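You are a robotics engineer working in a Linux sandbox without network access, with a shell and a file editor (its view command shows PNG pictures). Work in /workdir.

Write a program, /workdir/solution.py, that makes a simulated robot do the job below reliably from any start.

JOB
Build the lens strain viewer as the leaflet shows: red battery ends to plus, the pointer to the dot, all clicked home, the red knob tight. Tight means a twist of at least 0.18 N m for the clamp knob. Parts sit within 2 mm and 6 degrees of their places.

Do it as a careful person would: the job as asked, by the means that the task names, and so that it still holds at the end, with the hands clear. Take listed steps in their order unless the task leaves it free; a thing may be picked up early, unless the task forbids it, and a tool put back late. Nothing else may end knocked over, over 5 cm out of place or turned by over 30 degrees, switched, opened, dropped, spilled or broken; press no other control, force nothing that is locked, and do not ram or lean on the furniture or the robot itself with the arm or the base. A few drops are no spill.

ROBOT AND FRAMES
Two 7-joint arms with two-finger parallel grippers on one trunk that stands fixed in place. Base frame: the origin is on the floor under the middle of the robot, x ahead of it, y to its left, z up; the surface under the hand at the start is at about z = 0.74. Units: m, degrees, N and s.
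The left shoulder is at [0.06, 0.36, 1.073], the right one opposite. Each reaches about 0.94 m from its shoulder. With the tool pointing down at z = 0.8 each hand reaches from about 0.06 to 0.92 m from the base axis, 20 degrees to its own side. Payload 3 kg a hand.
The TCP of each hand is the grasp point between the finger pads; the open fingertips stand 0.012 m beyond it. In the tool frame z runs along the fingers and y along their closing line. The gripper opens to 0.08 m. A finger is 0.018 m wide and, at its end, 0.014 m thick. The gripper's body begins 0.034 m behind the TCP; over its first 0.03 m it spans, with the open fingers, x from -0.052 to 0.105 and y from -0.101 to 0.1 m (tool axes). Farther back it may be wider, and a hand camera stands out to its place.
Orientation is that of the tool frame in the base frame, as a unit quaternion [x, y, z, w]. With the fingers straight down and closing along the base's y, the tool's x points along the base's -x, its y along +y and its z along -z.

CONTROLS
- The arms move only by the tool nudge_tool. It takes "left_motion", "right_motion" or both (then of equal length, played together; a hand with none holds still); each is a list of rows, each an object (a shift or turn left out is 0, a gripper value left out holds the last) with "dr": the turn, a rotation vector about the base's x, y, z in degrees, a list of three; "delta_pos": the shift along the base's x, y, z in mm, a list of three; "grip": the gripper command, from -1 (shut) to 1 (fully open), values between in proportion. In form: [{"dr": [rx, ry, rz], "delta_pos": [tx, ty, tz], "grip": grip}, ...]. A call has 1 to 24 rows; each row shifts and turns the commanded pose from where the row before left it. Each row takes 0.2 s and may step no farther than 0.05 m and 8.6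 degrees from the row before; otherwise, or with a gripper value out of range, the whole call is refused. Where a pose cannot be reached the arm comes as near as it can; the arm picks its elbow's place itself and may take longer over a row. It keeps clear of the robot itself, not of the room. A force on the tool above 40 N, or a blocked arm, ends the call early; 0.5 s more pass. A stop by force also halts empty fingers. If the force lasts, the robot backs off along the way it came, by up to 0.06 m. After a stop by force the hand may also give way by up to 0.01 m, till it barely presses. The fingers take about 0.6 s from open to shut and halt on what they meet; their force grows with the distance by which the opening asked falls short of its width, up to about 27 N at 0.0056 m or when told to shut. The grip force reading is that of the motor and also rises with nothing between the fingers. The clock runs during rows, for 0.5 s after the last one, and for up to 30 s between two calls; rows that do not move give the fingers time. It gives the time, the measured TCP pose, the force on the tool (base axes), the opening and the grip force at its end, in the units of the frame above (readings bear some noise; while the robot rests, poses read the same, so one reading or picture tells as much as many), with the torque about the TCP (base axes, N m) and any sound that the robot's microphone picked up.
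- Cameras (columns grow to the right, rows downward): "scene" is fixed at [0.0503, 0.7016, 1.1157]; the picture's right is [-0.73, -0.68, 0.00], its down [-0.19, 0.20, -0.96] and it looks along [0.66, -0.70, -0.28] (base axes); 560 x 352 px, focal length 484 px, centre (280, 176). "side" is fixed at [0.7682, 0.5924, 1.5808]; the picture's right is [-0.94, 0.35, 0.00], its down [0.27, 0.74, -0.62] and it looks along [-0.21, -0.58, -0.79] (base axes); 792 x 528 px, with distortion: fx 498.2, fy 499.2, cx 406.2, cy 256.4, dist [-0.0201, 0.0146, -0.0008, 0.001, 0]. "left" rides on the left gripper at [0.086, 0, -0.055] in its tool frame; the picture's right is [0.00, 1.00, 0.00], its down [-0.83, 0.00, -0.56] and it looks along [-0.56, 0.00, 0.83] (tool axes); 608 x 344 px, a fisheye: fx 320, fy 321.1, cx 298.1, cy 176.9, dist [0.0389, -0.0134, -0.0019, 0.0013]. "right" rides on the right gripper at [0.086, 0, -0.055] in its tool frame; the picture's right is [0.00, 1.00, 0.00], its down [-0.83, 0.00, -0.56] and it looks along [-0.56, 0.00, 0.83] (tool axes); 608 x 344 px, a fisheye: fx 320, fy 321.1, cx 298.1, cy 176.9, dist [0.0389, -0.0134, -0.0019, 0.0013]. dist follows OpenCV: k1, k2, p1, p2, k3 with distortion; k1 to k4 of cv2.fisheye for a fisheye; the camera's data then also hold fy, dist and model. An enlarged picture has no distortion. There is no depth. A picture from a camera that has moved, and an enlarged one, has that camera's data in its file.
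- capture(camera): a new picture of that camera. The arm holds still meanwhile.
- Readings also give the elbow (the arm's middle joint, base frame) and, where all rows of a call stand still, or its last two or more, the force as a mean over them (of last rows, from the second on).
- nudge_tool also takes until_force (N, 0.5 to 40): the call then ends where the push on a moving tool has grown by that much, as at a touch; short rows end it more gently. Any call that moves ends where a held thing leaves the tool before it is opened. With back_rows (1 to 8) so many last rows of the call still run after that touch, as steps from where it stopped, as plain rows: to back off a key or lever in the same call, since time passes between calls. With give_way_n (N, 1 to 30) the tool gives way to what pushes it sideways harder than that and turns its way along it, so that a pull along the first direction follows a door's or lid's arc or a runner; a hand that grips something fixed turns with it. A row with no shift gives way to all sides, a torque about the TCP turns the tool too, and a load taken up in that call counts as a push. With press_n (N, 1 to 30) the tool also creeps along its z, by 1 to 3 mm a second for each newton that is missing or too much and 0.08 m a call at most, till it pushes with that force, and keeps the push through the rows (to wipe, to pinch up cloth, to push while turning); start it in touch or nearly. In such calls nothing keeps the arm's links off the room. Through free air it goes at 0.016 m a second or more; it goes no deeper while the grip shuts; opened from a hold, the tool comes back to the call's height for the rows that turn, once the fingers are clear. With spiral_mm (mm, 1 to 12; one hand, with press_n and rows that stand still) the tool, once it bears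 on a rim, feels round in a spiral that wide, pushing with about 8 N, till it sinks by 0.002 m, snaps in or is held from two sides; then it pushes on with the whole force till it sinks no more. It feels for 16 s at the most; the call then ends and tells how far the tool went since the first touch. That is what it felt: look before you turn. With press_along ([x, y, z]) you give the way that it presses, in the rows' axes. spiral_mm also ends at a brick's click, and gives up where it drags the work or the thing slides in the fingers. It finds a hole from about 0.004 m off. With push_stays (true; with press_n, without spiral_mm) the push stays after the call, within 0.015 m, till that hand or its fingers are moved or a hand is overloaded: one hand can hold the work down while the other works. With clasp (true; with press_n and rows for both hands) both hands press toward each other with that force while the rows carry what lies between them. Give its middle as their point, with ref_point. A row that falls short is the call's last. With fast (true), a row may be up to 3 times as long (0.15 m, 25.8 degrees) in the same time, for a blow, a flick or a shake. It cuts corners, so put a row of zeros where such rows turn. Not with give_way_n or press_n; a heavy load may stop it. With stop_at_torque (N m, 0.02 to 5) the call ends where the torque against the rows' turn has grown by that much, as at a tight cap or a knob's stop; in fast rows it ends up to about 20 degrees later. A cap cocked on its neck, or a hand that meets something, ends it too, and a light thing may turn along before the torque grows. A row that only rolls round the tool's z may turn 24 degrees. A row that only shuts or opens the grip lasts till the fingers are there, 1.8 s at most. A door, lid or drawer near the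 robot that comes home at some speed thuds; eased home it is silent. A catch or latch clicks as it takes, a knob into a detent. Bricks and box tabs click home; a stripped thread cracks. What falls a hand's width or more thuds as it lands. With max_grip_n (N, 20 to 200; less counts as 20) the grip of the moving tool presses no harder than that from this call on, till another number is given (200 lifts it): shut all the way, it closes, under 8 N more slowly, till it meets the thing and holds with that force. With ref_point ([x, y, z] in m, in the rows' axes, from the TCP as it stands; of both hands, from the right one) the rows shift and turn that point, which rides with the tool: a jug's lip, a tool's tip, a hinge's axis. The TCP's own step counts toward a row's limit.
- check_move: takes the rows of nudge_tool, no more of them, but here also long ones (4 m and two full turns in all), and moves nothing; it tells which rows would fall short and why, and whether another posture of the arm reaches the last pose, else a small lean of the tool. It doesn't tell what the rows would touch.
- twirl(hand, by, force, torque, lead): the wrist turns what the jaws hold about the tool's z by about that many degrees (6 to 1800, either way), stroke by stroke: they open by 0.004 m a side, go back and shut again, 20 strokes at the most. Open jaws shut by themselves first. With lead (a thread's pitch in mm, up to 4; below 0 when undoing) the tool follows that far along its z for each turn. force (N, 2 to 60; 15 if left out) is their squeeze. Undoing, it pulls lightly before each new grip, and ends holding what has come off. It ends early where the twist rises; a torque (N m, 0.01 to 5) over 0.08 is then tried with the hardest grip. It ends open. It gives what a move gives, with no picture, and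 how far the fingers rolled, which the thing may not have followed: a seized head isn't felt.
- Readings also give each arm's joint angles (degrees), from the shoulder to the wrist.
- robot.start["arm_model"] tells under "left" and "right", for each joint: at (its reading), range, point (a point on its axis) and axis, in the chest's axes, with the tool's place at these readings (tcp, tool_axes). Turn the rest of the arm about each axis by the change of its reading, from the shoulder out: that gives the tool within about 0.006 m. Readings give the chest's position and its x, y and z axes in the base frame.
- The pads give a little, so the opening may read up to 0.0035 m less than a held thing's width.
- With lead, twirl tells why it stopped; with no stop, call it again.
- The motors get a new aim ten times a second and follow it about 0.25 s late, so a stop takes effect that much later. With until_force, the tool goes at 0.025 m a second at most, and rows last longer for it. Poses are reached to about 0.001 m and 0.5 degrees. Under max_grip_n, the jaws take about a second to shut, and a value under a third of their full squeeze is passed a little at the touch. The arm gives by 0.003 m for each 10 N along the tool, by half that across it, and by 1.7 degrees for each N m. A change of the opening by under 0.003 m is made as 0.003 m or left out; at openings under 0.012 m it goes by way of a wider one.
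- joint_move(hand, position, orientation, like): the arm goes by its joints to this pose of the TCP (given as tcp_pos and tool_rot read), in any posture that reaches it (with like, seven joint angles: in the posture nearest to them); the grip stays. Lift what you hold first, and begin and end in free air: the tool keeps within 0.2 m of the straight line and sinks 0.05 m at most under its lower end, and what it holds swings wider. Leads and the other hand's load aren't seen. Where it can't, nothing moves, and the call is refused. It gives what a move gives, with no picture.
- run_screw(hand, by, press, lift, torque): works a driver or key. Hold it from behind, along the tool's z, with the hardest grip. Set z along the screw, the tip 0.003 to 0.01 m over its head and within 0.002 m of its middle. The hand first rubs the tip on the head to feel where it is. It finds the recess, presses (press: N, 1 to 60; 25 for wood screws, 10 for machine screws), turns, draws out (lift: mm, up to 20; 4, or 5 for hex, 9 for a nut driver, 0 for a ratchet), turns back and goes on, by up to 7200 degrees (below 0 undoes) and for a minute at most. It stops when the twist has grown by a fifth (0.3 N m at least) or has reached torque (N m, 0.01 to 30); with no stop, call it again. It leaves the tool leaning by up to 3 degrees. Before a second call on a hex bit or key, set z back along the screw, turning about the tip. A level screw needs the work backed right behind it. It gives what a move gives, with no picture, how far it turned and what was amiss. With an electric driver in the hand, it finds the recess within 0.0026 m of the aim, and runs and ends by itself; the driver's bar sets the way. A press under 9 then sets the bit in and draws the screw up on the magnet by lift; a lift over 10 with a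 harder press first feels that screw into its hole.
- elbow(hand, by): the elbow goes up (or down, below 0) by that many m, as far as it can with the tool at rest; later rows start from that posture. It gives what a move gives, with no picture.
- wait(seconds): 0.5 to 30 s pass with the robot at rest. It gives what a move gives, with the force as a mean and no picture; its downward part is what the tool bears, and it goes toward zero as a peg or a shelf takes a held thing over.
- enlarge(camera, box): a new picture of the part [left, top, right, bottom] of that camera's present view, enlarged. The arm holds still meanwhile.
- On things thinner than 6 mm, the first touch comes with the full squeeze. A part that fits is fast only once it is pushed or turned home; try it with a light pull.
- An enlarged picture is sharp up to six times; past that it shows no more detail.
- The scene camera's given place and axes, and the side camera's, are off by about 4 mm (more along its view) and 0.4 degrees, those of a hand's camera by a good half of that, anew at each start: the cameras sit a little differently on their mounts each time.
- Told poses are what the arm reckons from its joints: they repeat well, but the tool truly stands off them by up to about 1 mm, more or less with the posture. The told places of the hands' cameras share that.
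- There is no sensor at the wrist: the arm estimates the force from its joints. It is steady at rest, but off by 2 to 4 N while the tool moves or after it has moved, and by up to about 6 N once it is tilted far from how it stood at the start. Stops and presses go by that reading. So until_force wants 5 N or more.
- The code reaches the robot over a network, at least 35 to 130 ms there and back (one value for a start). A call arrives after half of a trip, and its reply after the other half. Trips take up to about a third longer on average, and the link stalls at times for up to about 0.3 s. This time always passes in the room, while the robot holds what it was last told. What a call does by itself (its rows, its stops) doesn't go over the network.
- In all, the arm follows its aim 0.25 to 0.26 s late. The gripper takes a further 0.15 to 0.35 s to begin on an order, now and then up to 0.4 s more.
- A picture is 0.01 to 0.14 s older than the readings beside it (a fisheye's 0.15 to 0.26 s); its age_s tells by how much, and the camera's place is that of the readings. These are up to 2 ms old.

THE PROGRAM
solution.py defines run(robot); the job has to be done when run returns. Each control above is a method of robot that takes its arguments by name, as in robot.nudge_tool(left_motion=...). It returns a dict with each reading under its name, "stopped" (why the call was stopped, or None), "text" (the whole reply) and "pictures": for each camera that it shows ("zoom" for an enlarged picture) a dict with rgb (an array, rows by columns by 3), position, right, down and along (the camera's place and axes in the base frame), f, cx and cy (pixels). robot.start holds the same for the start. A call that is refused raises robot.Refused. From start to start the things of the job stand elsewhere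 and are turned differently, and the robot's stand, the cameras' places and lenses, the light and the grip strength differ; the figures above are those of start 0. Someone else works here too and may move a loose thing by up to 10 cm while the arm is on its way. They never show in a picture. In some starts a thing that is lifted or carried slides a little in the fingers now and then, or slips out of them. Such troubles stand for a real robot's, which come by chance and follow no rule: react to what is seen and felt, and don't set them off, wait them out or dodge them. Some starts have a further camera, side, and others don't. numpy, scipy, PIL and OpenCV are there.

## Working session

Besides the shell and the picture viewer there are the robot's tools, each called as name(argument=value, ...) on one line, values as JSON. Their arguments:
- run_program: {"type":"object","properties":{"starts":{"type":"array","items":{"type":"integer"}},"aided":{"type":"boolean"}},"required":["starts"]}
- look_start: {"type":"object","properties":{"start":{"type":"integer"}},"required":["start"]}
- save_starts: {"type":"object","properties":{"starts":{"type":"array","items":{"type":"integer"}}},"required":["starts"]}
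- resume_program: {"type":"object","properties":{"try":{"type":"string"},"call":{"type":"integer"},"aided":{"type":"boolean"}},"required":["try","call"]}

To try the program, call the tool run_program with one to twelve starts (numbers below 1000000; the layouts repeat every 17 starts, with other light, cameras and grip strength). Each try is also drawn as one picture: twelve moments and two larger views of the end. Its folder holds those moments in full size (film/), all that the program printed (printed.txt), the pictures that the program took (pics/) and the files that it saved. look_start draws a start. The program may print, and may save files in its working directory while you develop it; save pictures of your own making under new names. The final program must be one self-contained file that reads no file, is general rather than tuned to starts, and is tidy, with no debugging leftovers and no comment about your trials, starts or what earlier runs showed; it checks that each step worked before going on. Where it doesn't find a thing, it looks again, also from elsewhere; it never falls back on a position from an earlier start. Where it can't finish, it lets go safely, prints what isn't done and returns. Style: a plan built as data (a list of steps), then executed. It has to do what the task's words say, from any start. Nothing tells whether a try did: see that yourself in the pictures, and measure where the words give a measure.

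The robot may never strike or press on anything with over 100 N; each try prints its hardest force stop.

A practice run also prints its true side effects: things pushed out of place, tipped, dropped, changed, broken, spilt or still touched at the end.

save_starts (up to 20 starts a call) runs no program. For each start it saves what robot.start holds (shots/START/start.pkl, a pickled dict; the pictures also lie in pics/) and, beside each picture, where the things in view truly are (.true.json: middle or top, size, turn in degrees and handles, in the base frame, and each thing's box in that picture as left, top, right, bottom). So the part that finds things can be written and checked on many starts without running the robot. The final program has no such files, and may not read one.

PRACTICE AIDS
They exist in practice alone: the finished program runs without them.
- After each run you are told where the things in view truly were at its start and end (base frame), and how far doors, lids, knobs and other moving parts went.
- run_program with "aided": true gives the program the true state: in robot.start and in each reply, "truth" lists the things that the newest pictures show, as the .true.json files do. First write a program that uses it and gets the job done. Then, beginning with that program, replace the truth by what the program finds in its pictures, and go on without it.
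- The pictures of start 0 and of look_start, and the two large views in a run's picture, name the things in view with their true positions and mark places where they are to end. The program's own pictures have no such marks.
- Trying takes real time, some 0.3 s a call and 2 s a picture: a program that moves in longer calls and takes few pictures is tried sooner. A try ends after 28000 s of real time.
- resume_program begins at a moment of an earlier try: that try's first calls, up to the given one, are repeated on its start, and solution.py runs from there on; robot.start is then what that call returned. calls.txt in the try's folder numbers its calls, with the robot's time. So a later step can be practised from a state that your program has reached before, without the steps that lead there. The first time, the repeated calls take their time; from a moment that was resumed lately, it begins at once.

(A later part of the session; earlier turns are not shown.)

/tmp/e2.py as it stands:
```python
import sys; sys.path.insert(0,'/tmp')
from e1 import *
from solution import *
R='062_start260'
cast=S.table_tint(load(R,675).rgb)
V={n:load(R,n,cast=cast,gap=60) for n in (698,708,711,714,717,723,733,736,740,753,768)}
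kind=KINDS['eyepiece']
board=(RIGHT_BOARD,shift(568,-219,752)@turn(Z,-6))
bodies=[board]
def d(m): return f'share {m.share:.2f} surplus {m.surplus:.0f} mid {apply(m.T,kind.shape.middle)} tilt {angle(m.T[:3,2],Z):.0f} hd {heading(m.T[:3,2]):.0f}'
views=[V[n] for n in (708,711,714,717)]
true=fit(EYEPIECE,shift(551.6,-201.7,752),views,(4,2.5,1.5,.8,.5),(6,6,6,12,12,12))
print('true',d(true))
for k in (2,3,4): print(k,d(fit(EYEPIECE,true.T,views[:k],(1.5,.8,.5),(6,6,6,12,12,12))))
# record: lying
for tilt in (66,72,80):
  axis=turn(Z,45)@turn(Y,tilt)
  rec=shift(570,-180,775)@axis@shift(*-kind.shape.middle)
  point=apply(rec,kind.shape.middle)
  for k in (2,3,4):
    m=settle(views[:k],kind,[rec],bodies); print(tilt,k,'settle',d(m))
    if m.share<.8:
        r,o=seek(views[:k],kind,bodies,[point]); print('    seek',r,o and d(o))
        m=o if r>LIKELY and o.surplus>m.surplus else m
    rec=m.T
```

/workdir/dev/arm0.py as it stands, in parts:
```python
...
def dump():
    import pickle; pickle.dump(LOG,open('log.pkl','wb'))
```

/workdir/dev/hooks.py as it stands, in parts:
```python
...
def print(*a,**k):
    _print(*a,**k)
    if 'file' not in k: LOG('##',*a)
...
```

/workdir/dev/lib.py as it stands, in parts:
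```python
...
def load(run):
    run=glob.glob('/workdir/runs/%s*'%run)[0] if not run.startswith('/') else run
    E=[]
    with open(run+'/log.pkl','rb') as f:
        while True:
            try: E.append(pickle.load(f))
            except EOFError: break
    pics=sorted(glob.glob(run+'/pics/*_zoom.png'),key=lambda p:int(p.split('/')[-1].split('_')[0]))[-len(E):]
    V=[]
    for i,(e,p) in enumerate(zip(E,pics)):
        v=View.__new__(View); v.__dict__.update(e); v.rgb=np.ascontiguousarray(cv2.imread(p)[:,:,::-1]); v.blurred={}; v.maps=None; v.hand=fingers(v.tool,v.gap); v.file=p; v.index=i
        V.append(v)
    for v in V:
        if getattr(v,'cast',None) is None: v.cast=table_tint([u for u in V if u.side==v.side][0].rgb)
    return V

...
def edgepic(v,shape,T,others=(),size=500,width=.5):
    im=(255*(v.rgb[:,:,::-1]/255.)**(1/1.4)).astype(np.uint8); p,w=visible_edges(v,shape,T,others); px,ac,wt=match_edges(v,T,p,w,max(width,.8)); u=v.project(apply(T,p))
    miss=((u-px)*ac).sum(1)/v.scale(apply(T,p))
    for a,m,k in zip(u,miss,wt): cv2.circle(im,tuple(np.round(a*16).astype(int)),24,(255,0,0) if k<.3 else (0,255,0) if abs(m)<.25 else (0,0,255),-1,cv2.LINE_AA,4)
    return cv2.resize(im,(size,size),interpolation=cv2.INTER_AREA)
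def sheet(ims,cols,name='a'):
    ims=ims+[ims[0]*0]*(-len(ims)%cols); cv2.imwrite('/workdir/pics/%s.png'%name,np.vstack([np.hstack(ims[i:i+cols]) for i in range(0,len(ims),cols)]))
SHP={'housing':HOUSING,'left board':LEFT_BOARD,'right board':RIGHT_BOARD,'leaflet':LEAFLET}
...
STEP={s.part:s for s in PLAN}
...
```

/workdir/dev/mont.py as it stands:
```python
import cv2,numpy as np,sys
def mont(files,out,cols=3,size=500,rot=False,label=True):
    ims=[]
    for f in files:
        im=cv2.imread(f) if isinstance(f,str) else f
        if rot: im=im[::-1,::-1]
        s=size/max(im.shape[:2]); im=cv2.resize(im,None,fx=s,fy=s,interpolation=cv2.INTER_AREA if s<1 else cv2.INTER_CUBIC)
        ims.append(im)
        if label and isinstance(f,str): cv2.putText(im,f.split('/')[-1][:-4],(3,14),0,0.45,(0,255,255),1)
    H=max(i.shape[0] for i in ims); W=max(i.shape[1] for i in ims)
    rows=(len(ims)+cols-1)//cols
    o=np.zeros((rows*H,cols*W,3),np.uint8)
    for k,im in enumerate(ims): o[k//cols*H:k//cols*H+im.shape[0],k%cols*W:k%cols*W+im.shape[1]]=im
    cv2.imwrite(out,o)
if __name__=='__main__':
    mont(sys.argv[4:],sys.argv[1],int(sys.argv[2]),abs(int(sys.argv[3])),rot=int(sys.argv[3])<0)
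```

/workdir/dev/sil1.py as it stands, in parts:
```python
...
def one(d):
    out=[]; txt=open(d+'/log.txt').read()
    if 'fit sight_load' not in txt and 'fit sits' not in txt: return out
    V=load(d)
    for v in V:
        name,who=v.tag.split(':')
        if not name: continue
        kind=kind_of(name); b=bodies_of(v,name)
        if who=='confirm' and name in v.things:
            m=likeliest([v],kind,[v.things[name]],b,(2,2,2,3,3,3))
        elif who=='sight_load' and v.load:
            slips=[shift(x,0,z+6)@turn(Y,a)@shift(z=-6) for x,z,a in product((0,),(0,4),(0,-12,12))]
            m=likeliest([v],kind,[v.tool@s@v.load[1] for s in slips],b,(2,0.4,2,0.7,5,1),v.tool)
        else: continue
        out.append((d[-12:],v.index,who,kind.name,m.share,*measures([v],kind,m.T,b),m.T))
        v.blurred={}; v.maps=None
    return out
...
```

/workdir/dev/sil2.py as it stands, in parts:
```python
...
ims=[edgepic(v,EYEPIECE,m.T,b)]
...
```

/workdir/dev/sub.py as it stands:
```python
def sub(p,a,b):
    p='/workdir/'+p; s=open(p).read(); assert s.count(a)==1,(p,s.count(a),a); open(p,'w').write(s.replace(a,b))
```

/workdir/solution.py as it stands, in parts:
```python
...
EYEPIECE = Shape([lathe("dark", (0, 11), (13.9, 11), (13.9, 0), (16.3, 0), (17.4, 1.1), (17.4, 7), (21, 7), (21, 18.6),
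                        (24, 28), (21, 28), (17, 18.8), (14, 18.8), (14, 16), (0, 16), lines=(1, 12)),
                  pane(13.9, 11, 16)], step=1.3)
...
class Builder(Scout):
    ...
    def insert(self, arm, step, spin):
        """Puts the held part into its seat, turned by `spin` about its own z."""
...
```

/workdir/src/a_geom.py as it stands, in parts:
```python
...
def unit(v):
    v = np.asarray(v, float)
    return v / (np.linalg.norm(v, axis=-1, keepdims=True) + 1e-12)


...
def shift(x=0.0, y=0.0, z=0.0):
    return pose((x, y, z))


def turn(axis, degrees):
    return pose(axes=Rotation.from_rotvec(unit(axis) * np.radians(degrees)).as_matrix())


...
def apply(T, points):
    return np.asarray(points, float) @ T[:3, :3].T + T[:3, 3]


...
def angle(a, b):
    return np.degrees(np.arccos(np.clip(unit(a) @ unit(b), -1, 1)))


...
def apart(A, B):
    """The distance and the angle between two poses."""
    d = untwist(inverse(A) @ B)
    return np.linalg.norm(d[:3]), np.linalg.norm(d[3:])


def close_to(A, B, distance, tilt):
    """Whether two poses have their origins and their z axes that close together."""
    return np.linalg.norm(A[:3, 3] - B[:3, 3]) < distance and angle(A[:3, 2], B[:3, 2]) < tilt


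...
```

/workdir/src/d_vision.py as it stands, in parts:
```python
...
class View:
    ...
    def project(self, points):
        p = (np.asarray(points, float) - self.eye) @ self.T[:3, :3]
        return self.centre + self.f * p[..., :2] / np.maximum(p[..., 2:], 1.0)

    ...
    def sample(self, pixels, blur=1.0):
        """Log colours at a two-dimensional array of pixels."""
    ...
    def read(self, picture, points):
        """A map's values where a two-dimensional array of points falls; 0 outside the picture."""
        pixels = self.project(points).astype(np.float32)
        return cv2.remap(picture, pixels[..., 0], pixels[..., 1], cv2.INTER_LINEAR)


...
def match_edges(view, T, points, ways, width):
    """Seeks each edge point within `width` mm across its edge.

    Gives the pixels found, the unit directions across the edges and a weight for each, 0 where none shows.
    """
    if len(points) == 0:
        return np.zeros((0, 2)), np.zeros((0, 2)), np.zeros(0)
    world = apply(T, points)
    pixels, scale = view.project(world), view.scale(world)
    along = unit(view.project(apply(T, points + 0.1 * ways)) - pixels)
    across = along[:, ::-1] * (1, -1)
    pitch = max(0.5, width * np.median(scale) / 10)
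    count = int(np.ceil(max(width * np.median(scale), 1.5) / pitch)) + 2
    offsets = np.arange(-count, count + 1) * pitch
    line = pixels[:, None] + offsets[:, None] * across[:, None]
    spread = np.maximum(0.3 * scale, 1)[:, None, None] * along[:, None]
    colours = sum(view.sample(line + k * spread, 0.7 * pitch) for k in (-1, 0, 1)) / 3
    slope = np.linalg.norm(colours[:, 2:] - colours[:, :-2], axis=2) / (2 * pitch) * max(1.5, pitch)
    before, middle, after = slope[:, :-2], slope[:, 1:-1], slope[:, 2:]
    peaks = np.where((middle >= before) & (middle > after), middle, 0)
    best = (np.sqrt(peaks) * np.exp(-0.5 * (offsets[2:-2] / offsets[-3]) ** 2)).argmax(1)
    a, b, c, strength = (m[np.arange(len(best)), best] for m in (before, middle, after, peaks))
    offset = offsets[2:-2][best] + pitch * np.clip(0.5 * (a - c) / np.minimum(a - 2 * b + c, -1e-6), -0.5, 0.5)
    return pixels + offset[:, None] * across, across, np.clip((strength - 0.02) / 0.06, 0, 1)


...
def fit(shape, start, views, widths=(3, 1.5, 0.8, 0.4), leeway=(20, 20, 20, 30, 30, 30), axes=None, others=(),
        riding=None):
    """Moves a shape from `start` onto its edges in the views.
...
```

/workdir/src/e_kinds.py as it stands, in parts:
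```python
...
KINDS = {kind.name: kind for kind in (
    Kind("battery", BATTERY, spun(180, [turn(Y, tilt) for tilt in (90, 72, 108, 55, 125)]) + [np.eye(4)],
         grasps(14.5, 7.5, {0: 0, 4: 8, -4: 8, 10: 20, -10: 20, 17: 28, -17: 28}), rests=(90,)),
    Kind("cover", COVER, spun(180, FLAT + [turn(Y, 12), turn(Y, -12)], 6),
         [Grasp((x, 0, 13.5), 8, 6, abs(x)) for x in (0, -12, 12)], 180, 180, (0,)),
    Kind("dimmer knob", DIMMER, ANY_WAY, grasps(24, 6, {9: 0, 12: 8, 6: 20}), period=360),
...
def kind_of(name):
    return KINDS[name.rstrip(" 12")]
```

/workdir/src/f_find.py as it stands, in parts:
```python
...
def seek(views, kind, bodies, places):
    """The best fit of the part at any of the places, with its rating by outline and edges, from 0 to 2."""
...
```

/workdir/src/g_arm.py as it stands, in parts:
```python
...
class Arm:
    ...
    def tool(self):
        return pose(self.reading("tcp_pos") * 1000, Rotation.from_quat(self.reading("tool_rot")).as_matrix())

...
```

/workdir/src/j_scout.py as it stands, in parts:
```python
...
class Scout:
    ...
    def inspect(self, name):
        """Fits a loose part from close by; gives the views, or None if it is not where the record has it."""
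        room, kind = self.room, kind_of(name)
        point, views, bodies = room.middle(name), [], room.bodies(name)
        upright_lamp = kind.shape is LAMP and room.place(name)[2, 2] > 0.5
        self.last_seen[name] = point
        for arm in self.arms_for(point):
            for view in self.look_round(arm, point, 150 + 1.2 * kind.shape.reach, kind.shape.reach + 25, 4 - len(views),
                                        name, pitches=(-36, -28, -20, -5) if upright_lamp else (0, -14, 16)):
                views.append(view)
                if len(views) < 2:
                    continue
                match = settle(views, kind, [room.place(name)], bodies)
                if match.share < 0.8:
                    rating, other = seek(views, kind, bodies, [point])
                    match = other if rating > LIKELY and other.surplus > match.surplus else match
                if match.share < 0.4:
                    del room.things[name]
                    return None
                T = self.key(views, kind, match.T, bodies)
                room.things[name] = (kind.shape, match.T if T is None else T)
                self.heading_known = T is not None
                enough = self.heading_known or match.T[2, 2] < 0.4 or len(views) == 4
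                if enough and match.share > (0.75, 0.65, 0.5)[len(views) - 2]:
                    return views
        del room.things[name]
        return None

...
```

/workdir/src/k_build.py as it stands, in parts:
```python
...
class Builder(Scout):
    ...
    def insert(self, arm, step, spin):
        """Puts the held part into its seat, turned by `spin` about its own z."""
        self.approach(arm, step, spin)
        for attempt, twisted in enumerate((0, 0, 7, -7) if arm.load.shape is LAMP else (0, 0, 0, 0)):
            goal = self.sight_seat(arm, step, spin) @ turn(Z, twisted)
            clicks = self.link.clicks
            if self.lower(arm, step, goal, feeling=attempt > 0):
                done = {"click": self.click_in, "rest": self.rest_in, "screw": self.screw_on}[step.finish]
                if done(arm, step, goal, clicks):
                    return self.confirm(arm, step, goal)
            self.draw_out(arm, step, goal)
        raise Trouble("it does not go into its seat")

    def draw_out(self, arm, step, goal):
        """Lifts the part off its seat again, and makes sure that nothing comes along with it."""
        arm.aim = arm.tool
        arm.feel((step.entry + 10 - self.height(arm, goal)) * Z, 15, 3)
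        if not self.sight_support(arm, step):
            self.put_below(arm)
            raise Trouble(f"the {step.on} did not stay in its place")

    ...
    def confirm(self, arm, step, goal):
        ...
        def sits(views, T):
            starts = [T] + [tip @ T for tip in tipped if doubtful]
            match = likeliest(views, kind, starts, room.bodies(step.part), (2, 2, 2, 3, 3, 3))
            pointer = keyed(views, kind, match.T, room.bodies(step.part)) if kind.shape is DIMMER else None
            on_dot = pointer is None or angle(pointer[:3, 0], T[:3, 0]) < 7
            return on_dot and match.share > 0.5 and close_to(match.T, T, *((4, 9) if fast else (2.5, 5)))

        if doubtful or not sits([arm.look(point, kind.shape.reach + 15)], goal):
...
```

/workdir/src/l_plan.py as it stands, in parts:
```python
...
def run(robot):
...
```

View /workdir/pics/a.png

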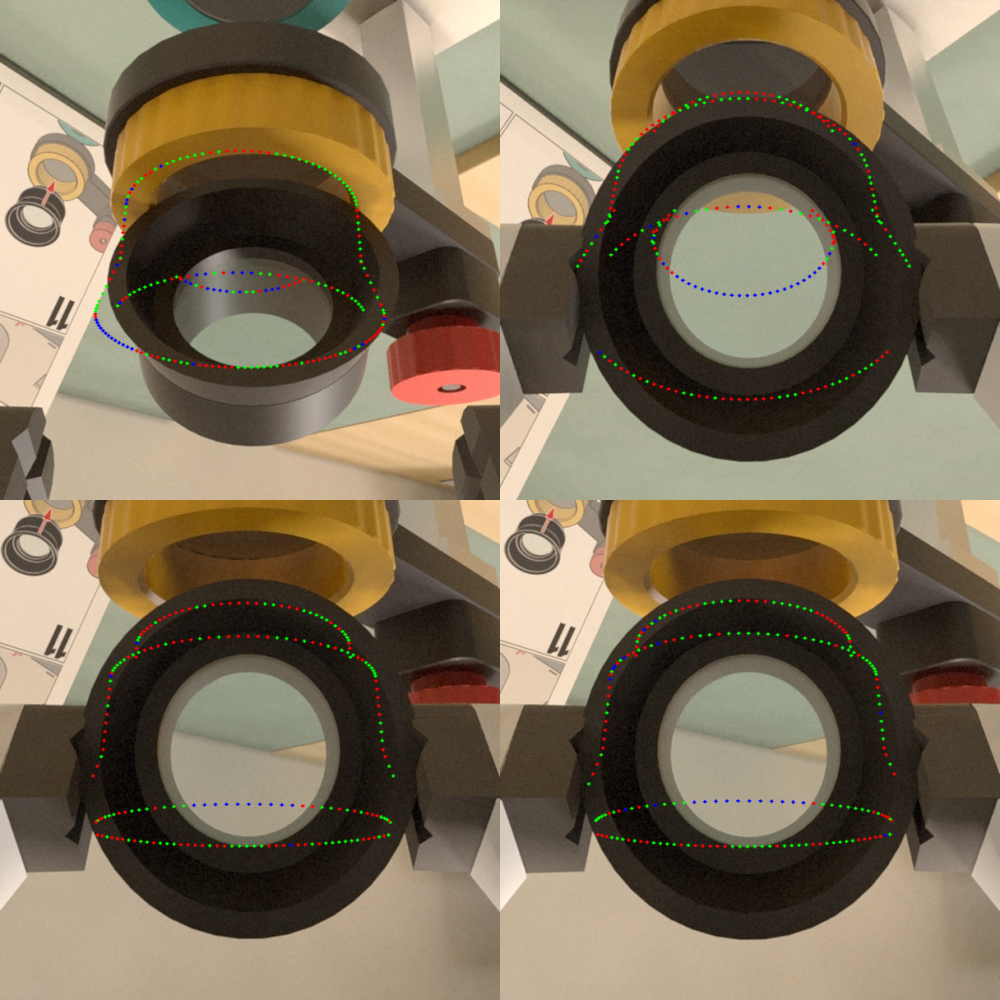

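```bash
cd /workdir/dev && cat > sil3.py <<'E'
from lib import *
import lib
from multiprocessing import Pool
K=[0]
def match_edges(view, T, points, ways, width):
    if len(points) == 0:
        return np.zeros((0, 2)), np.zeros((0, 2)), np.zeros(0)
    world = apply(T, points)
    pixels, scale = view.project(world), view.scale(world)
    along = unit(view.project(apply(T, points + 0.1 * ways)) - pixels)
    across = along[:, ::-1] * (1, -1)
    pitch = max(0.5, width * np.median(scale) / 10)
    count = int(np.ceil(max(width * np.median(scale), 1.5) / pitch)) + 2
    offsets = np.arange(-count, count + 1) * pitch
    line = pixels[:, None] + offsets[:, None] * across[:, None]
    spread = np.maximum(0.3 * scale, 1)[:, None, None] * along[:, None]
    colours = np.stack([view.sample(line + k * spread, 0.7 * pitch) for k in (-1, 0, 1)])
    rises = (colours[:, :, 2:] - colours[:, :, :-2]) / (2 * pitch) * max(1.5, pitch)
    slope = np.linalg.norm(rises.mean(0), axis=2)
    grain = np.sqrt(np.median(rises.var(0).sum(2), 1) / 2)
    before, middle, after = slope[:, :-2], slope[:, 1:-1], slope[:, 2:]
    peaks = np.where((middle >= before) & (middle > after), middle, 0)
    best = (np.sqrt(peaks) * np.exp(-0.5 * (offsets[2:-2] / offsets[-3]) ** 2)).argmax(1)
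    a, b, c, strength = (m[np.arange(len(best)), best] for m in (before, middle, after, peaks))
    offset = offsets[2:-2][best] + pitch * np.clip(0.5 * (a - c) / np.minimum(a - 2 * b + c, -1e-6), -0.5, 0.5)
    return pixels + offset[:, None] * across, across, np.clip((strength - np.maximum(0.02,K[0]*grain)) / 0.06, 0, 1)
lib.match_edges=match_edges
KS=(0,1.5,2,2.5)
def bodies_of(v,name): return [(SHP.get(m) or kind_of(m).shape,P) for m,P in v.things.items() if m!=name]
R=pickle.load(open('sil1.pkl','rb'))
def one(run):
    out=[]; V=load(run.strip('/')); rng=np.random.default_rng(1)
    for r in R:
        if r[0]!=run or r[4]<.55: continue
        v=V[r[1]]; name=v.tag.split(':')[0]; kind=kind_of(name); b=bodies_of(v,name); T=r[7]
        c=apply(T,kind.shape.middle); a=rng.uniform(0,360); W=shift(*c)@turn(turn(Z,a)[:3,0],rng.uniform(35,80))@shift(*-c)@T
        row=[]
        for k in KS:
            K[0]=k
            m=fit(kind.shape,T,[v],(2.5,1.5,.8,.4),(2,2,2,3,3,3),None,b); w=fit(kind.shape,W,[v],(2.5,1.5,.8,.4),(2,2,2,3,3,3),None,b)
            row.append((m.share,w.share,*apart(m.T,T)))
        out.append((r[:4],np.array(row))); v.blurred={}
    return out
if __name__=='__main__':
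    with Pool(2) as p: O=sum(p.map(one,sorted({r[0] for r in R}),1),[])
    pickle.dump(O,open('sil3.pkl','wb'))
    for who in('confirm','sight_load'):
        for k in KINDS:
            A=np.array([o[1] for o in O if o[0][2]==who and o[0][3]==k])
            print(who[:4],k.ljust(12),' | '.join('T %.2f %.2f %.2f W %.2f %.2f'%(*np.quantile(A[:,i,0],(0,.1,.5)),*np.quantile(A[:,i,1],(.5,1))) for i in range(len(KS))))
E
time OMP_NUM_THREADS=1 OPENBLAS_NUM_THREADS=1 python sil3.py
```

```text
conf battery      T 0.71 0.88 0.98 W 0.56 1.00 | T 0.69 0.88 0.98 W 0.53 1.00 | T 0.69 0.86 0.98 W 0.46 1.00 | T 0.69 0.84 0.97 W 0.40 1.00
conf cover        T 0.91 0.93 0.98 W 0.35 0.56 | T 0.91 0.93 0.98 W 0.34 0.54 | T 0.90 0.93 0.97 W 0.33 0.55 | T 0.90 0.93 0.97 W 0.33 0.53
conf dimmer knob  T 0.98 0.99 1.00 W 0.42 0.72 | T 0.98 0.99 1.00 W 0.40 0.67 | T 0.98 0.99 1.00 W 0.37 0.60 | T 0.98 0.99 1.00 W 0.34 0.56
conf lamp         T 1.00 1.00 1.00 W 0.52 0.89 | T 0.99 1.00 1.00 W 0.48 0.87 | T 0.99 0.99 1.00 W 0.43 0.87 | T 0.99 0.99 0.99 W 0.39 0.86
conf diffuser cup T 0.93 0.95 0.97 W 0.21 0.49 | T 0.92 0.95 0.97 W 0.21 0.48 | T 0.92 0.95 0.97 W 0.20 0.48 | T 0.91 0.95 0.97 W 0.18 0.46
conf teal ring    T 0.98 0.99 0.99 W 0.32 0.60 | T 0.98 0.99 0.99 W 0.30 0.48 | T 0.98 0.99 0.99 W 0.26 0.39 | T 0.98 0.98 0.99 W 0.23 0.35
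conf column       T 0.82 0.85 0.90 W 0.19 0.29 | T 0.82 0.85 0.90 W 0.19 0.28 | T 0.81 0.85 0.90 W 0.19 0.26 | T 0.81 0.85 0.89 W 0.18 0.24
conf filter arm   T 0.65 0.72 0.74 W 0.29 0.59 | T 0.65 0.72 0.74 W 0.29 0.55 | T 0.65 0.71 0.73 W 0.27 0.51 | T 0.64 0.70 0.72 W 0.26 0.44
conf clamp knob   T 0.94 0.94 0.96 W 0.43 0.72 | T 0.94 0.94 0.96 W 0.41 0.68 | T 0.93 0.93 0.95 W 0.36 0.67 | T 0.92 0.93 0.94 W 0.31 0.65
conf yellow ring  T 0.97 1.00 1.00 W 0.34 0.63 | T 0.97 1.00 1.00 W 0.32 0.63 | T 0.96 0.99 1.00 W 0.30 0.61 | T 0.95 0.98 0.99 W 0.25 0.58
conf eyepiece     T 0.59 0.97 0.99 W 0.53 0.88 | T 0.53 0.97 0.99 W 0.47 0.66 | T 0.51 0.96 0.98 W 0.38 0.55 | T 0.43 0.95 0.97 W 0.31 0.54
sigh battery      T 0.67 0.97 1.00 W 0.54 1.00 | T 0.63 0.97 1.00 W 0.50 1.00 | T 0.53 0.97 1.00 W 0.45 1.00 | T 0.41 0.97 1.00 W 0.38 1.00
sigh cover        T 0.65 0.73 0.81 W 0.37 0.66 | T 0.64 0.72 0.81 W 0.36 0.66 | T 0.64 0.72 0.81 W 0.35 0.64 | T 0.63 0.72 0.81 W 0.33 0.63
sigh dimmer knob  T 0.84 0.99 1.00 W 0.53 0.91 | T 0.84 0.98 1.00 W 0.47 0.86 | T 0.84 0.97 1.00 W 0.38 0.83 | T 0.82 0.96 1.00 W 0.35 0.83
sigh lamp         T 0.69 0.95 1.00 W 0.49 0.99 | T 0.68 0.95 1.00 W 0.44 0.97 | T 0.73 0.93 0.99 W 0.38 0.94 | T 0.73 0.92 0.99 W 0.34 0.90
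sigh diffuser cup T 0.86 0.92 0.96 W 0.34 0.57 | T 0.85 0.91 0.96 W 0.33 0.53 | T 0.85 0.90 0.95 W 0.30 0.51 | T 0.85 0.89 0.95 W 0.26 0.50
sigh teal ring    T 0.99 0.99 1.00 W 0.32 0.54 | T 0.99 0.99 1.00 W 0.25 0.47 | T 0.99 0.99 1.00 W 0.20 0.43 | T 0.98 0.99 1.00 W 0.18 0.42
sigh column       T 0.71 0.74 0.85 W 0.19 0.34 | T 0.71 0.73 0.84 W 0.18 0.34 | T 0.71 0.73 0.84 W 0.17 0.33 | T 0.69 0.73 0.83 W 0.15 0.32
sigh filter arm   T 0.54 0.73 0.81 W 0.32 0.63 | T 0.52 0.73 0.80 W 0.31 0.55 | T 0.52 0.72 0.79 W 0.29 0.50 | T 0.53 0.71 0.78 W 0.25 0.43
sigh clamp knob   T 0.89 0.91 0.94 W 0.37 0.84 | T 0.89 0.90 0.94 W 0.35 0.68 | T 0.89 0.90 0.92 W 0.31 0.63 | T 0.88 0.90 0.93 W 0.27 0.59
sigh yellow ring  T 0.98 0.99 0.99 W 0.38 0.61 | T 0.98 0.98 0.99 W 0.33 0.49 | T 0.97 0.98 0.99 W 0.28 0.41 | T 0.97 0.97 0.99 W 0.24 0.36
sigh eyepiece     T 0.70 0.78 0.97 W 0.49 0.79 | T 0.63 0.77 0.96 W 0.45 0.60 | T 0.59 0.74 0.95 W 0.38 0.49 | T 0.52 0.70 0.95 W 0.32 0.40
real	4m13.705s
user	7m14.208s
sys	0m6.193s
```

```bash
cd /workdir && python - <<'E'
import sys; sys.path.insert(0,'dev')
from sub import sub
sub('src/d_vision.py','''    Gives the pixels found, the unit directions across the edges and a weight for each, 0 where none shows.
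''','''    Gives the pixels found, the unit directions across the edges and a weight for each, 0 where none shows. An edge has
    to stand out from the picture's grain, which is measured as the difference between three parallel search lines.
''')
sub('src/d_vision.py','''    colours = sum(view.sample(line + k * spread, 0.7 * pitch) for k in (-1, 0, 1)) / 3
    slope = np.linalg.norm(colours[:, 2:] - colours[:, :-2], axis=2) / (2 * pitch) * max(1.5, pitch)
''','''    colours = np.stack([view.sample(line + k * spread, 0.7 * pitch) for k in (-1, 0, 1)])
    rises = (colours[:, :, 2:] - colours[:, :, :-2]) / (2 * pitch) * max(1.5, pitch)
    slope = np.linalg.norm(rises.mean(0), axis=2)
    faintest = np.maximum(1.6 * np.sqrt(np.median(rises.var(0).sum(2), axis=1)), 0.02)
''')
sub('src/d_vision.py','np.clip((strength - 0.02) / 0.06, 0, 1)','np.clip((strength - faintest) / 0.06, 0, 1)')
E
cat src/[a-y]_*.py > solution.py; python /tmp/e2.py | head -10; cd dev; python sil2.py | tail -5; cat > sil4.py <<'E'
from sil1 import *
R=pickle.load(open('sil1.pkl','rb')); ims=[]
for r in R:
    if r[3]=='eyepiece' and r[4]<.8:
        v=load(r[0].strip('/'))[r[1]]; print(r[:5]); ims.append(edgepic(v,EYEPIECE,r[7],bodies_of(v,'eyepiece'),400))
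sheet(ims,3)
E
python sil4.py
```

```text
true share 0.63 surplus 326 mid [ 548.29 -203.99  766.56] tilt 2 hd -162
2 share 0.70 surplus 242 mid [ 548.07 -204.17  766.03] tilt 2 hd -147
3 share 0.68 surplus 332 mid [ 548.09 -204.08  766.44] tilt 2 hd -177
4 share 0.63 surplus 328 mid [ 548.25 -204.02  766.51] tilt 2 hd -161
66 2 settle share 0.19 surplus -361 mid [ 574.21 -178.59  774.08] tilt 75 hd 39
    seek 0 None
66 3 settle share 0.20 surplus -511 mid [ 573.98 -178.34  774.26] tilt 74 hd 39
    seek 0 None
66 4 settle share 0.16 surplus -782 mid [ 573.65 -178.05  774.21] tilt 74 hd 40
    seek 0 None
confirm 0.44961056 -27.38162 (np.float64(0.5193477283693312), np.float64(1.3659153925470942)) (np.float32(0.24006803), np.float32(0.15219148))
seek 1.2887775003910065 (np.float32(0.96882945), np.float32(316.9287), (np.float64(36.101963250745406), np.float64(113.67161232136303)))
load 0.5541354 27.587389 (np.float64(10.175235389125636), np.float64(27.669686683880162)) (np.float32(0.47506562), np.float32(0.008611439))
load 0.909491 169.28357 (np.float64(8.840787038484482), np.float64(27.41791019663364)) (np.float32(0.53546494), np.float32(0.05935684))
load 0.92588484 177.16808 (np.float64(0.17220619052999012), np.float64(0.4386380136603164)) (np.float32(0.53542584), np.float32(0.060881153))
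('046_start142', 154, 'sight_load', 'eyepiece', np.float32(0.62306786))
('046_start142', 155, 'sight_load', 'eyepiece', np.float32(0.74163646))
('046_start142', 158, 'sight_load', 'eyepiece', np.float32(0.71536446))
('047_start141', 188, 'sight_load', 'eyepiece', np.float32(0.68333226))
('047_start141', 191, 'sight_load', 'eyepiece', np.float32(0.6753862))
('047_start141', 193, 'confirm', 'eyepiece', np.float32(0.60573435))
```

View /workdir/pics/a.png

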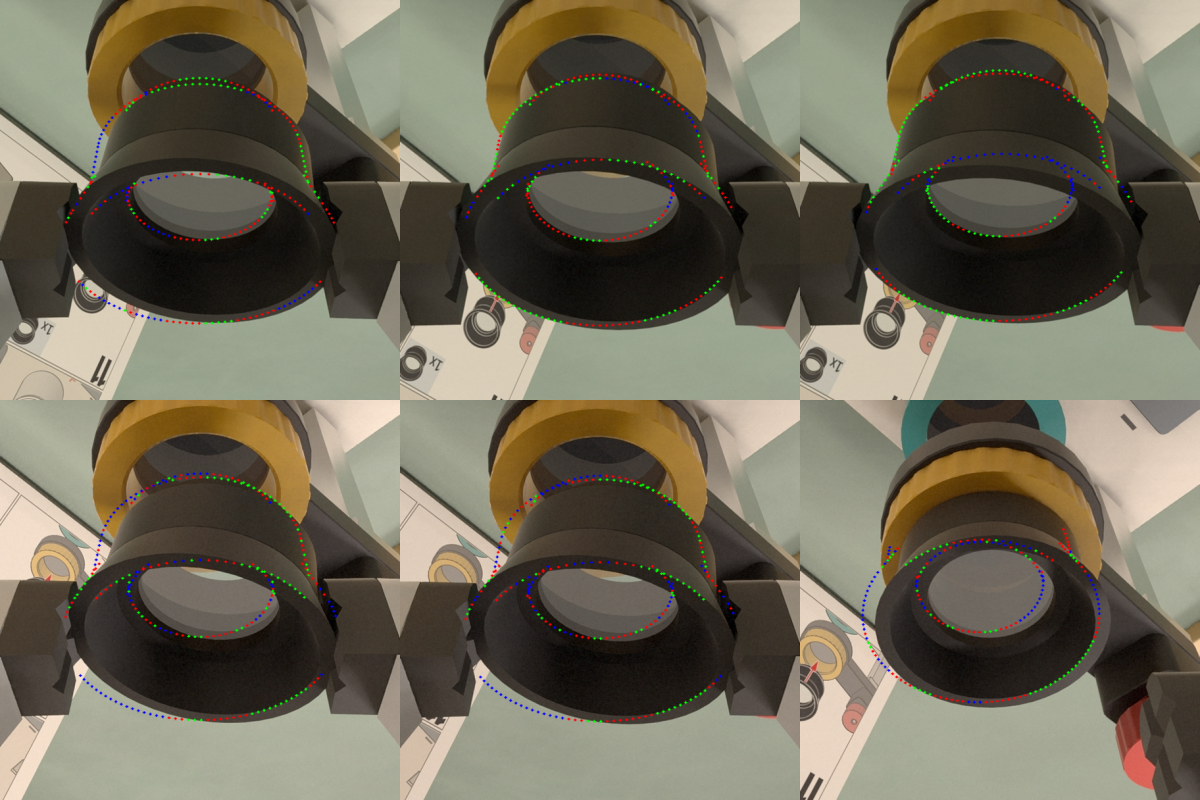

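```bash
cd /workdir && python - <<'E'
import sys; sys.path.insert(0,'dev')
from sub import sub
sub('src/j_scout.py','rating, other = seek(views, kind, bodies, [point])','rating, other = seek(views, kind, bodies, [room.middle(name)])')
sub('src/k_build.py','''            return on_dot and match.share > 0.5 and close_to(match.T, T, *((4, 9) if fast else (2.5, 5)))
''','''            plain = match.share > (0.65 if len(views) == 1 else 0.5)
            return on_dot and plain and close_to(match.T, T, *((4, 9) if fast else (2.5, 5)))
''')
E
cat dev/tv.py; cat > dev/sil5.py <<'E'
"""old against new edge weights on logged inspections, pick checks and supports"""
from lib import *
import lib,re
from multiprocessing import Pool
new=lib.match_edges; ns=dict(lib.__dict__); src=open('/workdir/dev/old/src_062/d_vision.py').read()
exec(src[src.index('def match_edges'):src.index('Match = ')],ns); old=ns['match_edges']
def bodies_of(v,*names): return [(SHP.get(m) or kind_of(m).shape,P) for m,P in v.things.items() if m not in names]
def both(f):
    r=[]
    for g in (old,new): lib.match_edges=g; r.append(f())
    return r
def one(d):
    out=[]; txt=open(d+'/log.txt').read(); V=load(d)
    def add(who,name,idx,f):
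        a,b=both(f); out.append((d[-12:],who,name,idx,a.share,b.share,b.surplus,np.linalg.norm(a.T[:3,3]-b.T[:3,3]),angle(a.T[:3,2],b.T[:3,2])))
    for name,l in re.findall(r'inspect ([\w ]+?) #([\d,]+)',txt):
        idx=[int(k) for k in l.split(',')]; vs=[V[k] for k in idx]; kind=kind_of(name)
        if idx[-1]+1>=len(V) or name not in V[idx[-1]+1].things: continue
        n=V[idx[-1]+1]; T=n.things[name]; b=bodies_of(n,name)
        add('inspect',kind.name,idx,lambda:fit(kind.shape,T,vs,(1.5,.8,.5),(6,6,6,12,12,12),others=b))
        if n.tag.endswith('pick'): add('pick',kind.name,n.index,lambda:fit(kind.shape,T,[n],(1.5,.8,.4),(2,2,2,3,3,3),others=b))
        for v in vs+[n]: v.blurred={}
    for v in V:
        name,who=v.tag.split(':')
        if who in('sight_support','approach') and v.load:
            on=STEP[name].on if who=='sight_support' else 'housing'; sh=SHP.get(on) or kind_of(on).shape
            b=bodies_of(v,on)+[(kind_of(name).shape,v.tool@v.load[1])]
            add(who,on,v.index,lambda:fit(sh,v.things[on],[v],(2.5,1.5,.8,.4),(2,2,.5,.02,.02,1),others=b)); v.blurred={}
    return out
if __name__=='__main__':
    D=[d for d in sorted(glob.glob('/workdir/runs/0*')) if d.split('/')[-1][:3] in('036','037','039','042','046','047','051') and glob.glob(d+'/log.pkl')]
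    with Pool(2) as p: R=sum(p.map(one,D,1),[])
    pickle.dump(R,open('sil5.pkl','wb'))
    for key in sorted({r[1:3] for r in R}):
        A=np.array([r[4:] for r in R if r[1:3]==key])
        print(' '.join(key).ljust(28),len(A),'old',np.quantile(A[:,0],(0,.1,.5)),'new',np.quantile(A[:,1],(0,.1,.5)),'drop %.2f'%(A[:,0]-A[:,1]).max(),'move',np.quantile(A[:,3],(.9,1)),np.quantile(A[:,4],(.9,1)))
E
cd dev; time OMP_NUM_THREADS=1 OPENBLAS_NUM_THREADS=1 python sil5.py
```

```text
"""replays the first survey's spotting: python tv.py RUNGLOB..."""
from lib import *
import time
NM={'battery':'battery','cover':'battery cover','dimmer knob':'dimmer knob','lamp':'lamp module','diffuser cup':'diffuser cup','teal ring':'teal filter ring','column':'square column','filter arm':'filter arm','clamp knob':'clamp knob','yellow ring':'yellow filter ring','eyepiece':'eyepiece'}
for g in sys.argv[1:]:
  for d in sorted(glob.glob('/workdir/runs/'+g+'*')):
    V=load(d); n=next((k for k,v in enumerate(V) if 'left board' in v.things and 'column' in v.things),len(V))
    b=offline(d.split('/')[-1],'battery 1',V[n].things if n<len(V) else None) if glob.glob(d+'/state_battery_1.pkl') else None
    if b is None: continue
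    restore(b,d.split('/')[-1],'battery 1'); room=b.room; W=[v for v in V[:n] if v.tag.endswith('look_from_above')]
    for v in W: v.T=v.tool@LENS@b.arms[v.side=='right'].mount
    tr=[t for v in V[:n] for t in v.truth or []]
    for name in SEARCH_ORDER: room.things.pop(name,None)
    def err(name):
        if name not in room.things: return 999
        k=kind_of(name); return min(np.linalg.norm(np.array(t['centre'])*1000-room.middle(name)) for t in tr if t['name']==NM[k.name])
    t0=time.time(); R={name:b.spot(name,W,[20]) for name in SEARCH_ORDER}; t1=time.time(); out=[]
    for name in SEARCH_ORDER:
        e=err(name)
        if R[name]<SURE:
            r=b.spot(name,W,[48,75,102,130],R[name]); out.append('%s %.2f e%.0f>%.2f e%.0f'%(name,R[name],e,r,err(name)))
        elif e>8: out.append('%s %.2f e%.0f'%(name,R[name],e))
    print(d[-12:],'%.0f+%.0fs'%(t1-t0,time.time()-t1),out,flush=True)
approach housing             361 old [0.18 0.73 0.93] new [0.17 0.72 0.93] drop 0.01 move [0.   0.01] [0. 0.]
inspect battery              96 old [0.85 0.9  0.99] new [0.83 0.9  0.98] drop 0.03 move [0.01 0.06] [0.04 0.11]
inspect clamp knob           26 old [0.88 0.94 0.99] new [0.86 0.93 0.99] drop 0.02 move [0.01 0.02] [0.06 0.11]
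inspect column               42 old [0.75 0.8  0.84] new [0.75 0.8  0.84] drop 0.01 move [0.02 0.07] [0.01 0.02]
inspect cover                52 old [0.66 0.7  0.82] new [0.65 0.7  0.82] drop 0.01 move [0.01 0.29] [0.01 0.04]
inspect diffuser cup         32 old [0.86 0.98 1.  ] new [0.86 0.98 1.  ] drop 0.00 move [0. 0.] [0.01 0.01]
inspect dimmer knob          55 old [0.81 0.96 0.99] new [0.65 0.95 0.98] drop 0.16 move [0.01 0.18] [0.03 0.1 ]
inspect eyepiece             26 old [0.89 0.92 0.96] new [0.87 0.92 0.96] drop 0.03 move [0.01 0.02] [0.03 0.08]
inspect filter arm           66 old [0.63 0.75 0.8 ] new [0.62 0.74 0.79] drop 0.02 move [0.02 0.04] [0.02 0.05]
inspect lamp                 67 old [0.63 0.95 0.99] new [0.48 0.93 0.99] drop 0.15 move [0.01 0.12] [0.06 0.56]
inspect teal ring            30 old [0.93 0.95 0.96] new [0.92 0.94 0.96] drop 0.02 move [0.   0.01] [0.01 0.02]
inspect yellow ring          28 old [0.8  0.92 0.98] new [0.8  0.92 0.97] drop 0.01 move [0.01 0.01] [0.01 0.02]
pick battery                 96 old [0.   0.99 1.  ] new [0.   0.96 1.  ] drop 0.04 move [0.01 0.24] [0.03 0.1 ]
pick clamp knob              26 old [0.82 0.96 0.98] new [0.79 0.96 0.98] drop 0.03 move [0.01 0.02] [0.01 0.06]
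pick column                  35 old [0.8  0.83 0.89] new [0.79 0.83 0.88] drop 0.02 move [0.03 0.23] [0.03 0.57]
pick cover                   52 old [0.04 0.92 0.97] new [0.04 0.91 0.97] drop 0.01 move [0.   0.16] [0.01 0.24]
pick diffuser cup            32 old [0.93 1.   1.  ] new [0.93 1.   1.  ] drop 0.01 move [0. 0.] [0.01 0.01]
pick dimmer knob             55 old [0.   0.96 1.  ] new [0.   0.95 1.  ] drop 0.16 move [0.01 0.04] [0.02 0.11]
pick eyepiece                26 old [0.95 0.96 0.98] new [0.93 0.94 0.96] drop 0.04 move [0.01 0.01] [0.01 0.01]
pick filter arm              66 old [0.6  0.75 0.8 ] new [0.58 0.74 0.8 ] drop 0.02 move [0.03 0.05] [0.04 0.1 ]
pick lamp                    67 old [0.45 0.96 1.  ] new [0.3  0.95 0.99] drop 0.18 move [0.01 0.09] [0.01 0.27]
pick teal ring               30 old [0.95 0.96 0.99] new [0.93 0.96 0.99] drop 0.02 move [0.01 0.01] [0.01 0.02]
pick yellow ring             28 old [0.95 0.98 1.  ] new [0.95 0.98 1.  ] drop 0.00 move [0.01 0.03] [0.01 0.03]
sight_support column         56 old [0.08 0.68 0.79] new [0.07 0.68 0.77] drop 0.05 move [0.01 0.02] [0. 0.]
sight_support diffuser cup   25 old [0.76 0.79 0.83] new [0.77 0.79 0.83] drop 0.02 move [0.01 0.01] [0. 0.]
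sight_support filter arm     28 old [0.61 0.63 0.72] new [0.59 0.62 0.71] drop 0.04 move [0.02 0.11] [0. 0.]
sight_support housing        292 old [0.3  0.73 0.82] new [0.27 0.73 0.82] drop 0.05 move [0.01 0.1 ] [0. 0.]
sight_support yellow ring    26 old [0.84 0.87 0.9 ] new [0.81 0.87 0.9 ] drop 0.03 move [0.01 0.03] [0. 0.]
real	3m30.807s
user	6m17.013s
sys	0m6.502s
```

```bash
cd /workdir/dev && cat > sil6.py <<'E'
from sil1 import *
R=pickle.load(open('sil5.pkl','rb')); ims=[]
for r in R:
    if r[1]=='inspect' and r[4]-r[5]>.05:
        print(r); V=load(r[0].strip('/')); n=V[r[3][-1]+1]; name=n.tag.split(':')[0]
        for k in r[3][:2]: ims.append(edgepic(V[k],kind_of(name).shape,n.things[name],bodies_of(n,name),300))
sheet(ims,4)
E
python sil6.py; export OMP_NUM_THREADS=1 OPENBLAS_NUM_THREADS=1; (timeout 540 python tv.py 036 039_start12 > /tmp/tv1.txt & timeout 540 python tv.py 037 046_start14[0-3] > /tmp/tv2.txt; wait); cat /tmp/tv1.txt /tmp/tv2.txt
```

```text
('039_start130', 'inspect', 'dimmer knob', [49, 50], np.float32(0.81128484), np.float32(0.64867157), np.float32(55.305824), np.float64(0.18102252297270188), np.float64(0.03873040048387546))
('039_start130', 'inspect', 'lamp', [64, 65, 66, 67], np.float32(0.6336064), np.float32(0.48005384), np.float32(-17.55262), np.float64(0.08410960373360656), np.float64(0.5060111206753913))
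/036_start86 55+0s []
/036_start88 122+193s ['eyepiece 1.42 e2>1.42 e2', 'lamp 1.34 e4>1.34 e4', 'dimmer knob 1.37 e2>1.37 e2']
/036_start90 90+32s ['teal ring 1.44 e1>1.44 e1']
037_start103 62+0s []
037_start105 60+0s []
037_start107 56+0s []
037_start110 91+7s ['lamp 1.33 e5>1.33 e5']
037_start112 100+66s ['dimmer knob 1.33 e0>1.33 e0']
```

View /workdir/pics/a.png

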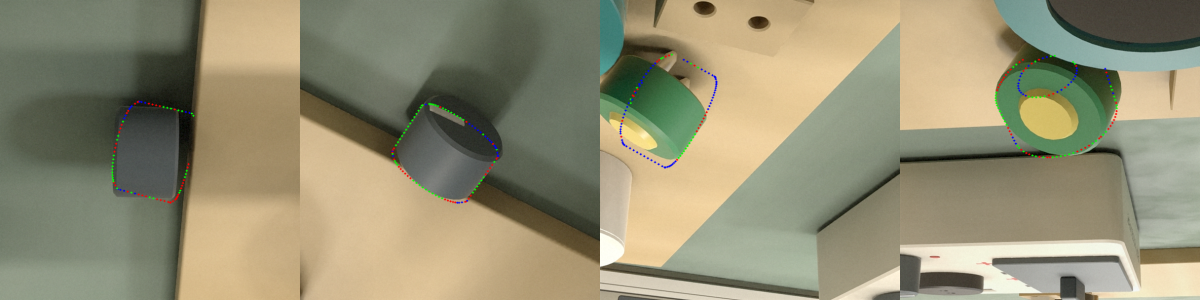

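```bash
cd /workdir && pkill -f tv.py; cat src/[a-y]_*.py > solution.py && awk 'length>120' solution.py | wc -l && python -c "import solution; print('ok')" && cp solution.py dev/old/solution_063.py && diff dev/old/solution_062.py solution.py
```

```text
0
ok
499c499,500
<     Gives the pixels found, the unit directions across the edges and a weight for each, 0 where none shows.
---
>     Gives the pixels found, the unit directions across the edges and a weight for each, 0 where none shows. An edge has
>     to stand out from the picture's grain, which is measured as the difference between three parallel search lines.
512,513c513,516
<     colours = sum(view.sample(line + k * spread, 0.7 * pitch) for k in (-1, 0, 1)) / 3
<     slope = np.linalg.norm(colours[:, 2:] - colours[:, :-2], axis=2) / (2 * pitch) * max(1.5, pitch)
---
>     colours = np.stack([view.sample(line + k * spread, 0.7 * pitch) for k in (-1, 0, 1)])
>     rises = (colours[:, :, 2:] - colours[:, :, :-2]) / (2 * pitch) * max(1.5, pitch)
>     slope = np.linalg.norm(rises.mean(0), axis=2)
>     faintest = np.maximum(1.6 * np.sqrt(np.median(rises.var(0).sum(2), axis=1)), 0.02)
519c522
<     return pixels + offset[:, None] * across, across, np.clip((strength - 0.02) / 0.06, 0, 1)
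---
>     return pixels + offset[:, None] * across, across, np.clip((strength - faintest) / 0.06, 0, 1)
1767c1770
<                     rating, other = seek(views, kind, bodies, [point])
---
>                     rating, other = seek(views, kind, bodies, [room.middle(name)])
2133c2136,2137
<             return on_dot and match.share > 0.5 and close_to(match.T, T, *((4, 9) if fast else (2.5, 5)))
---
>             plain = match.share > (0.65 if len(views) == 1 else 0.5)
>             return on_dot and plain and close_to(match.T, T, *((4, 9) if fast else (2.5, 5)))
```

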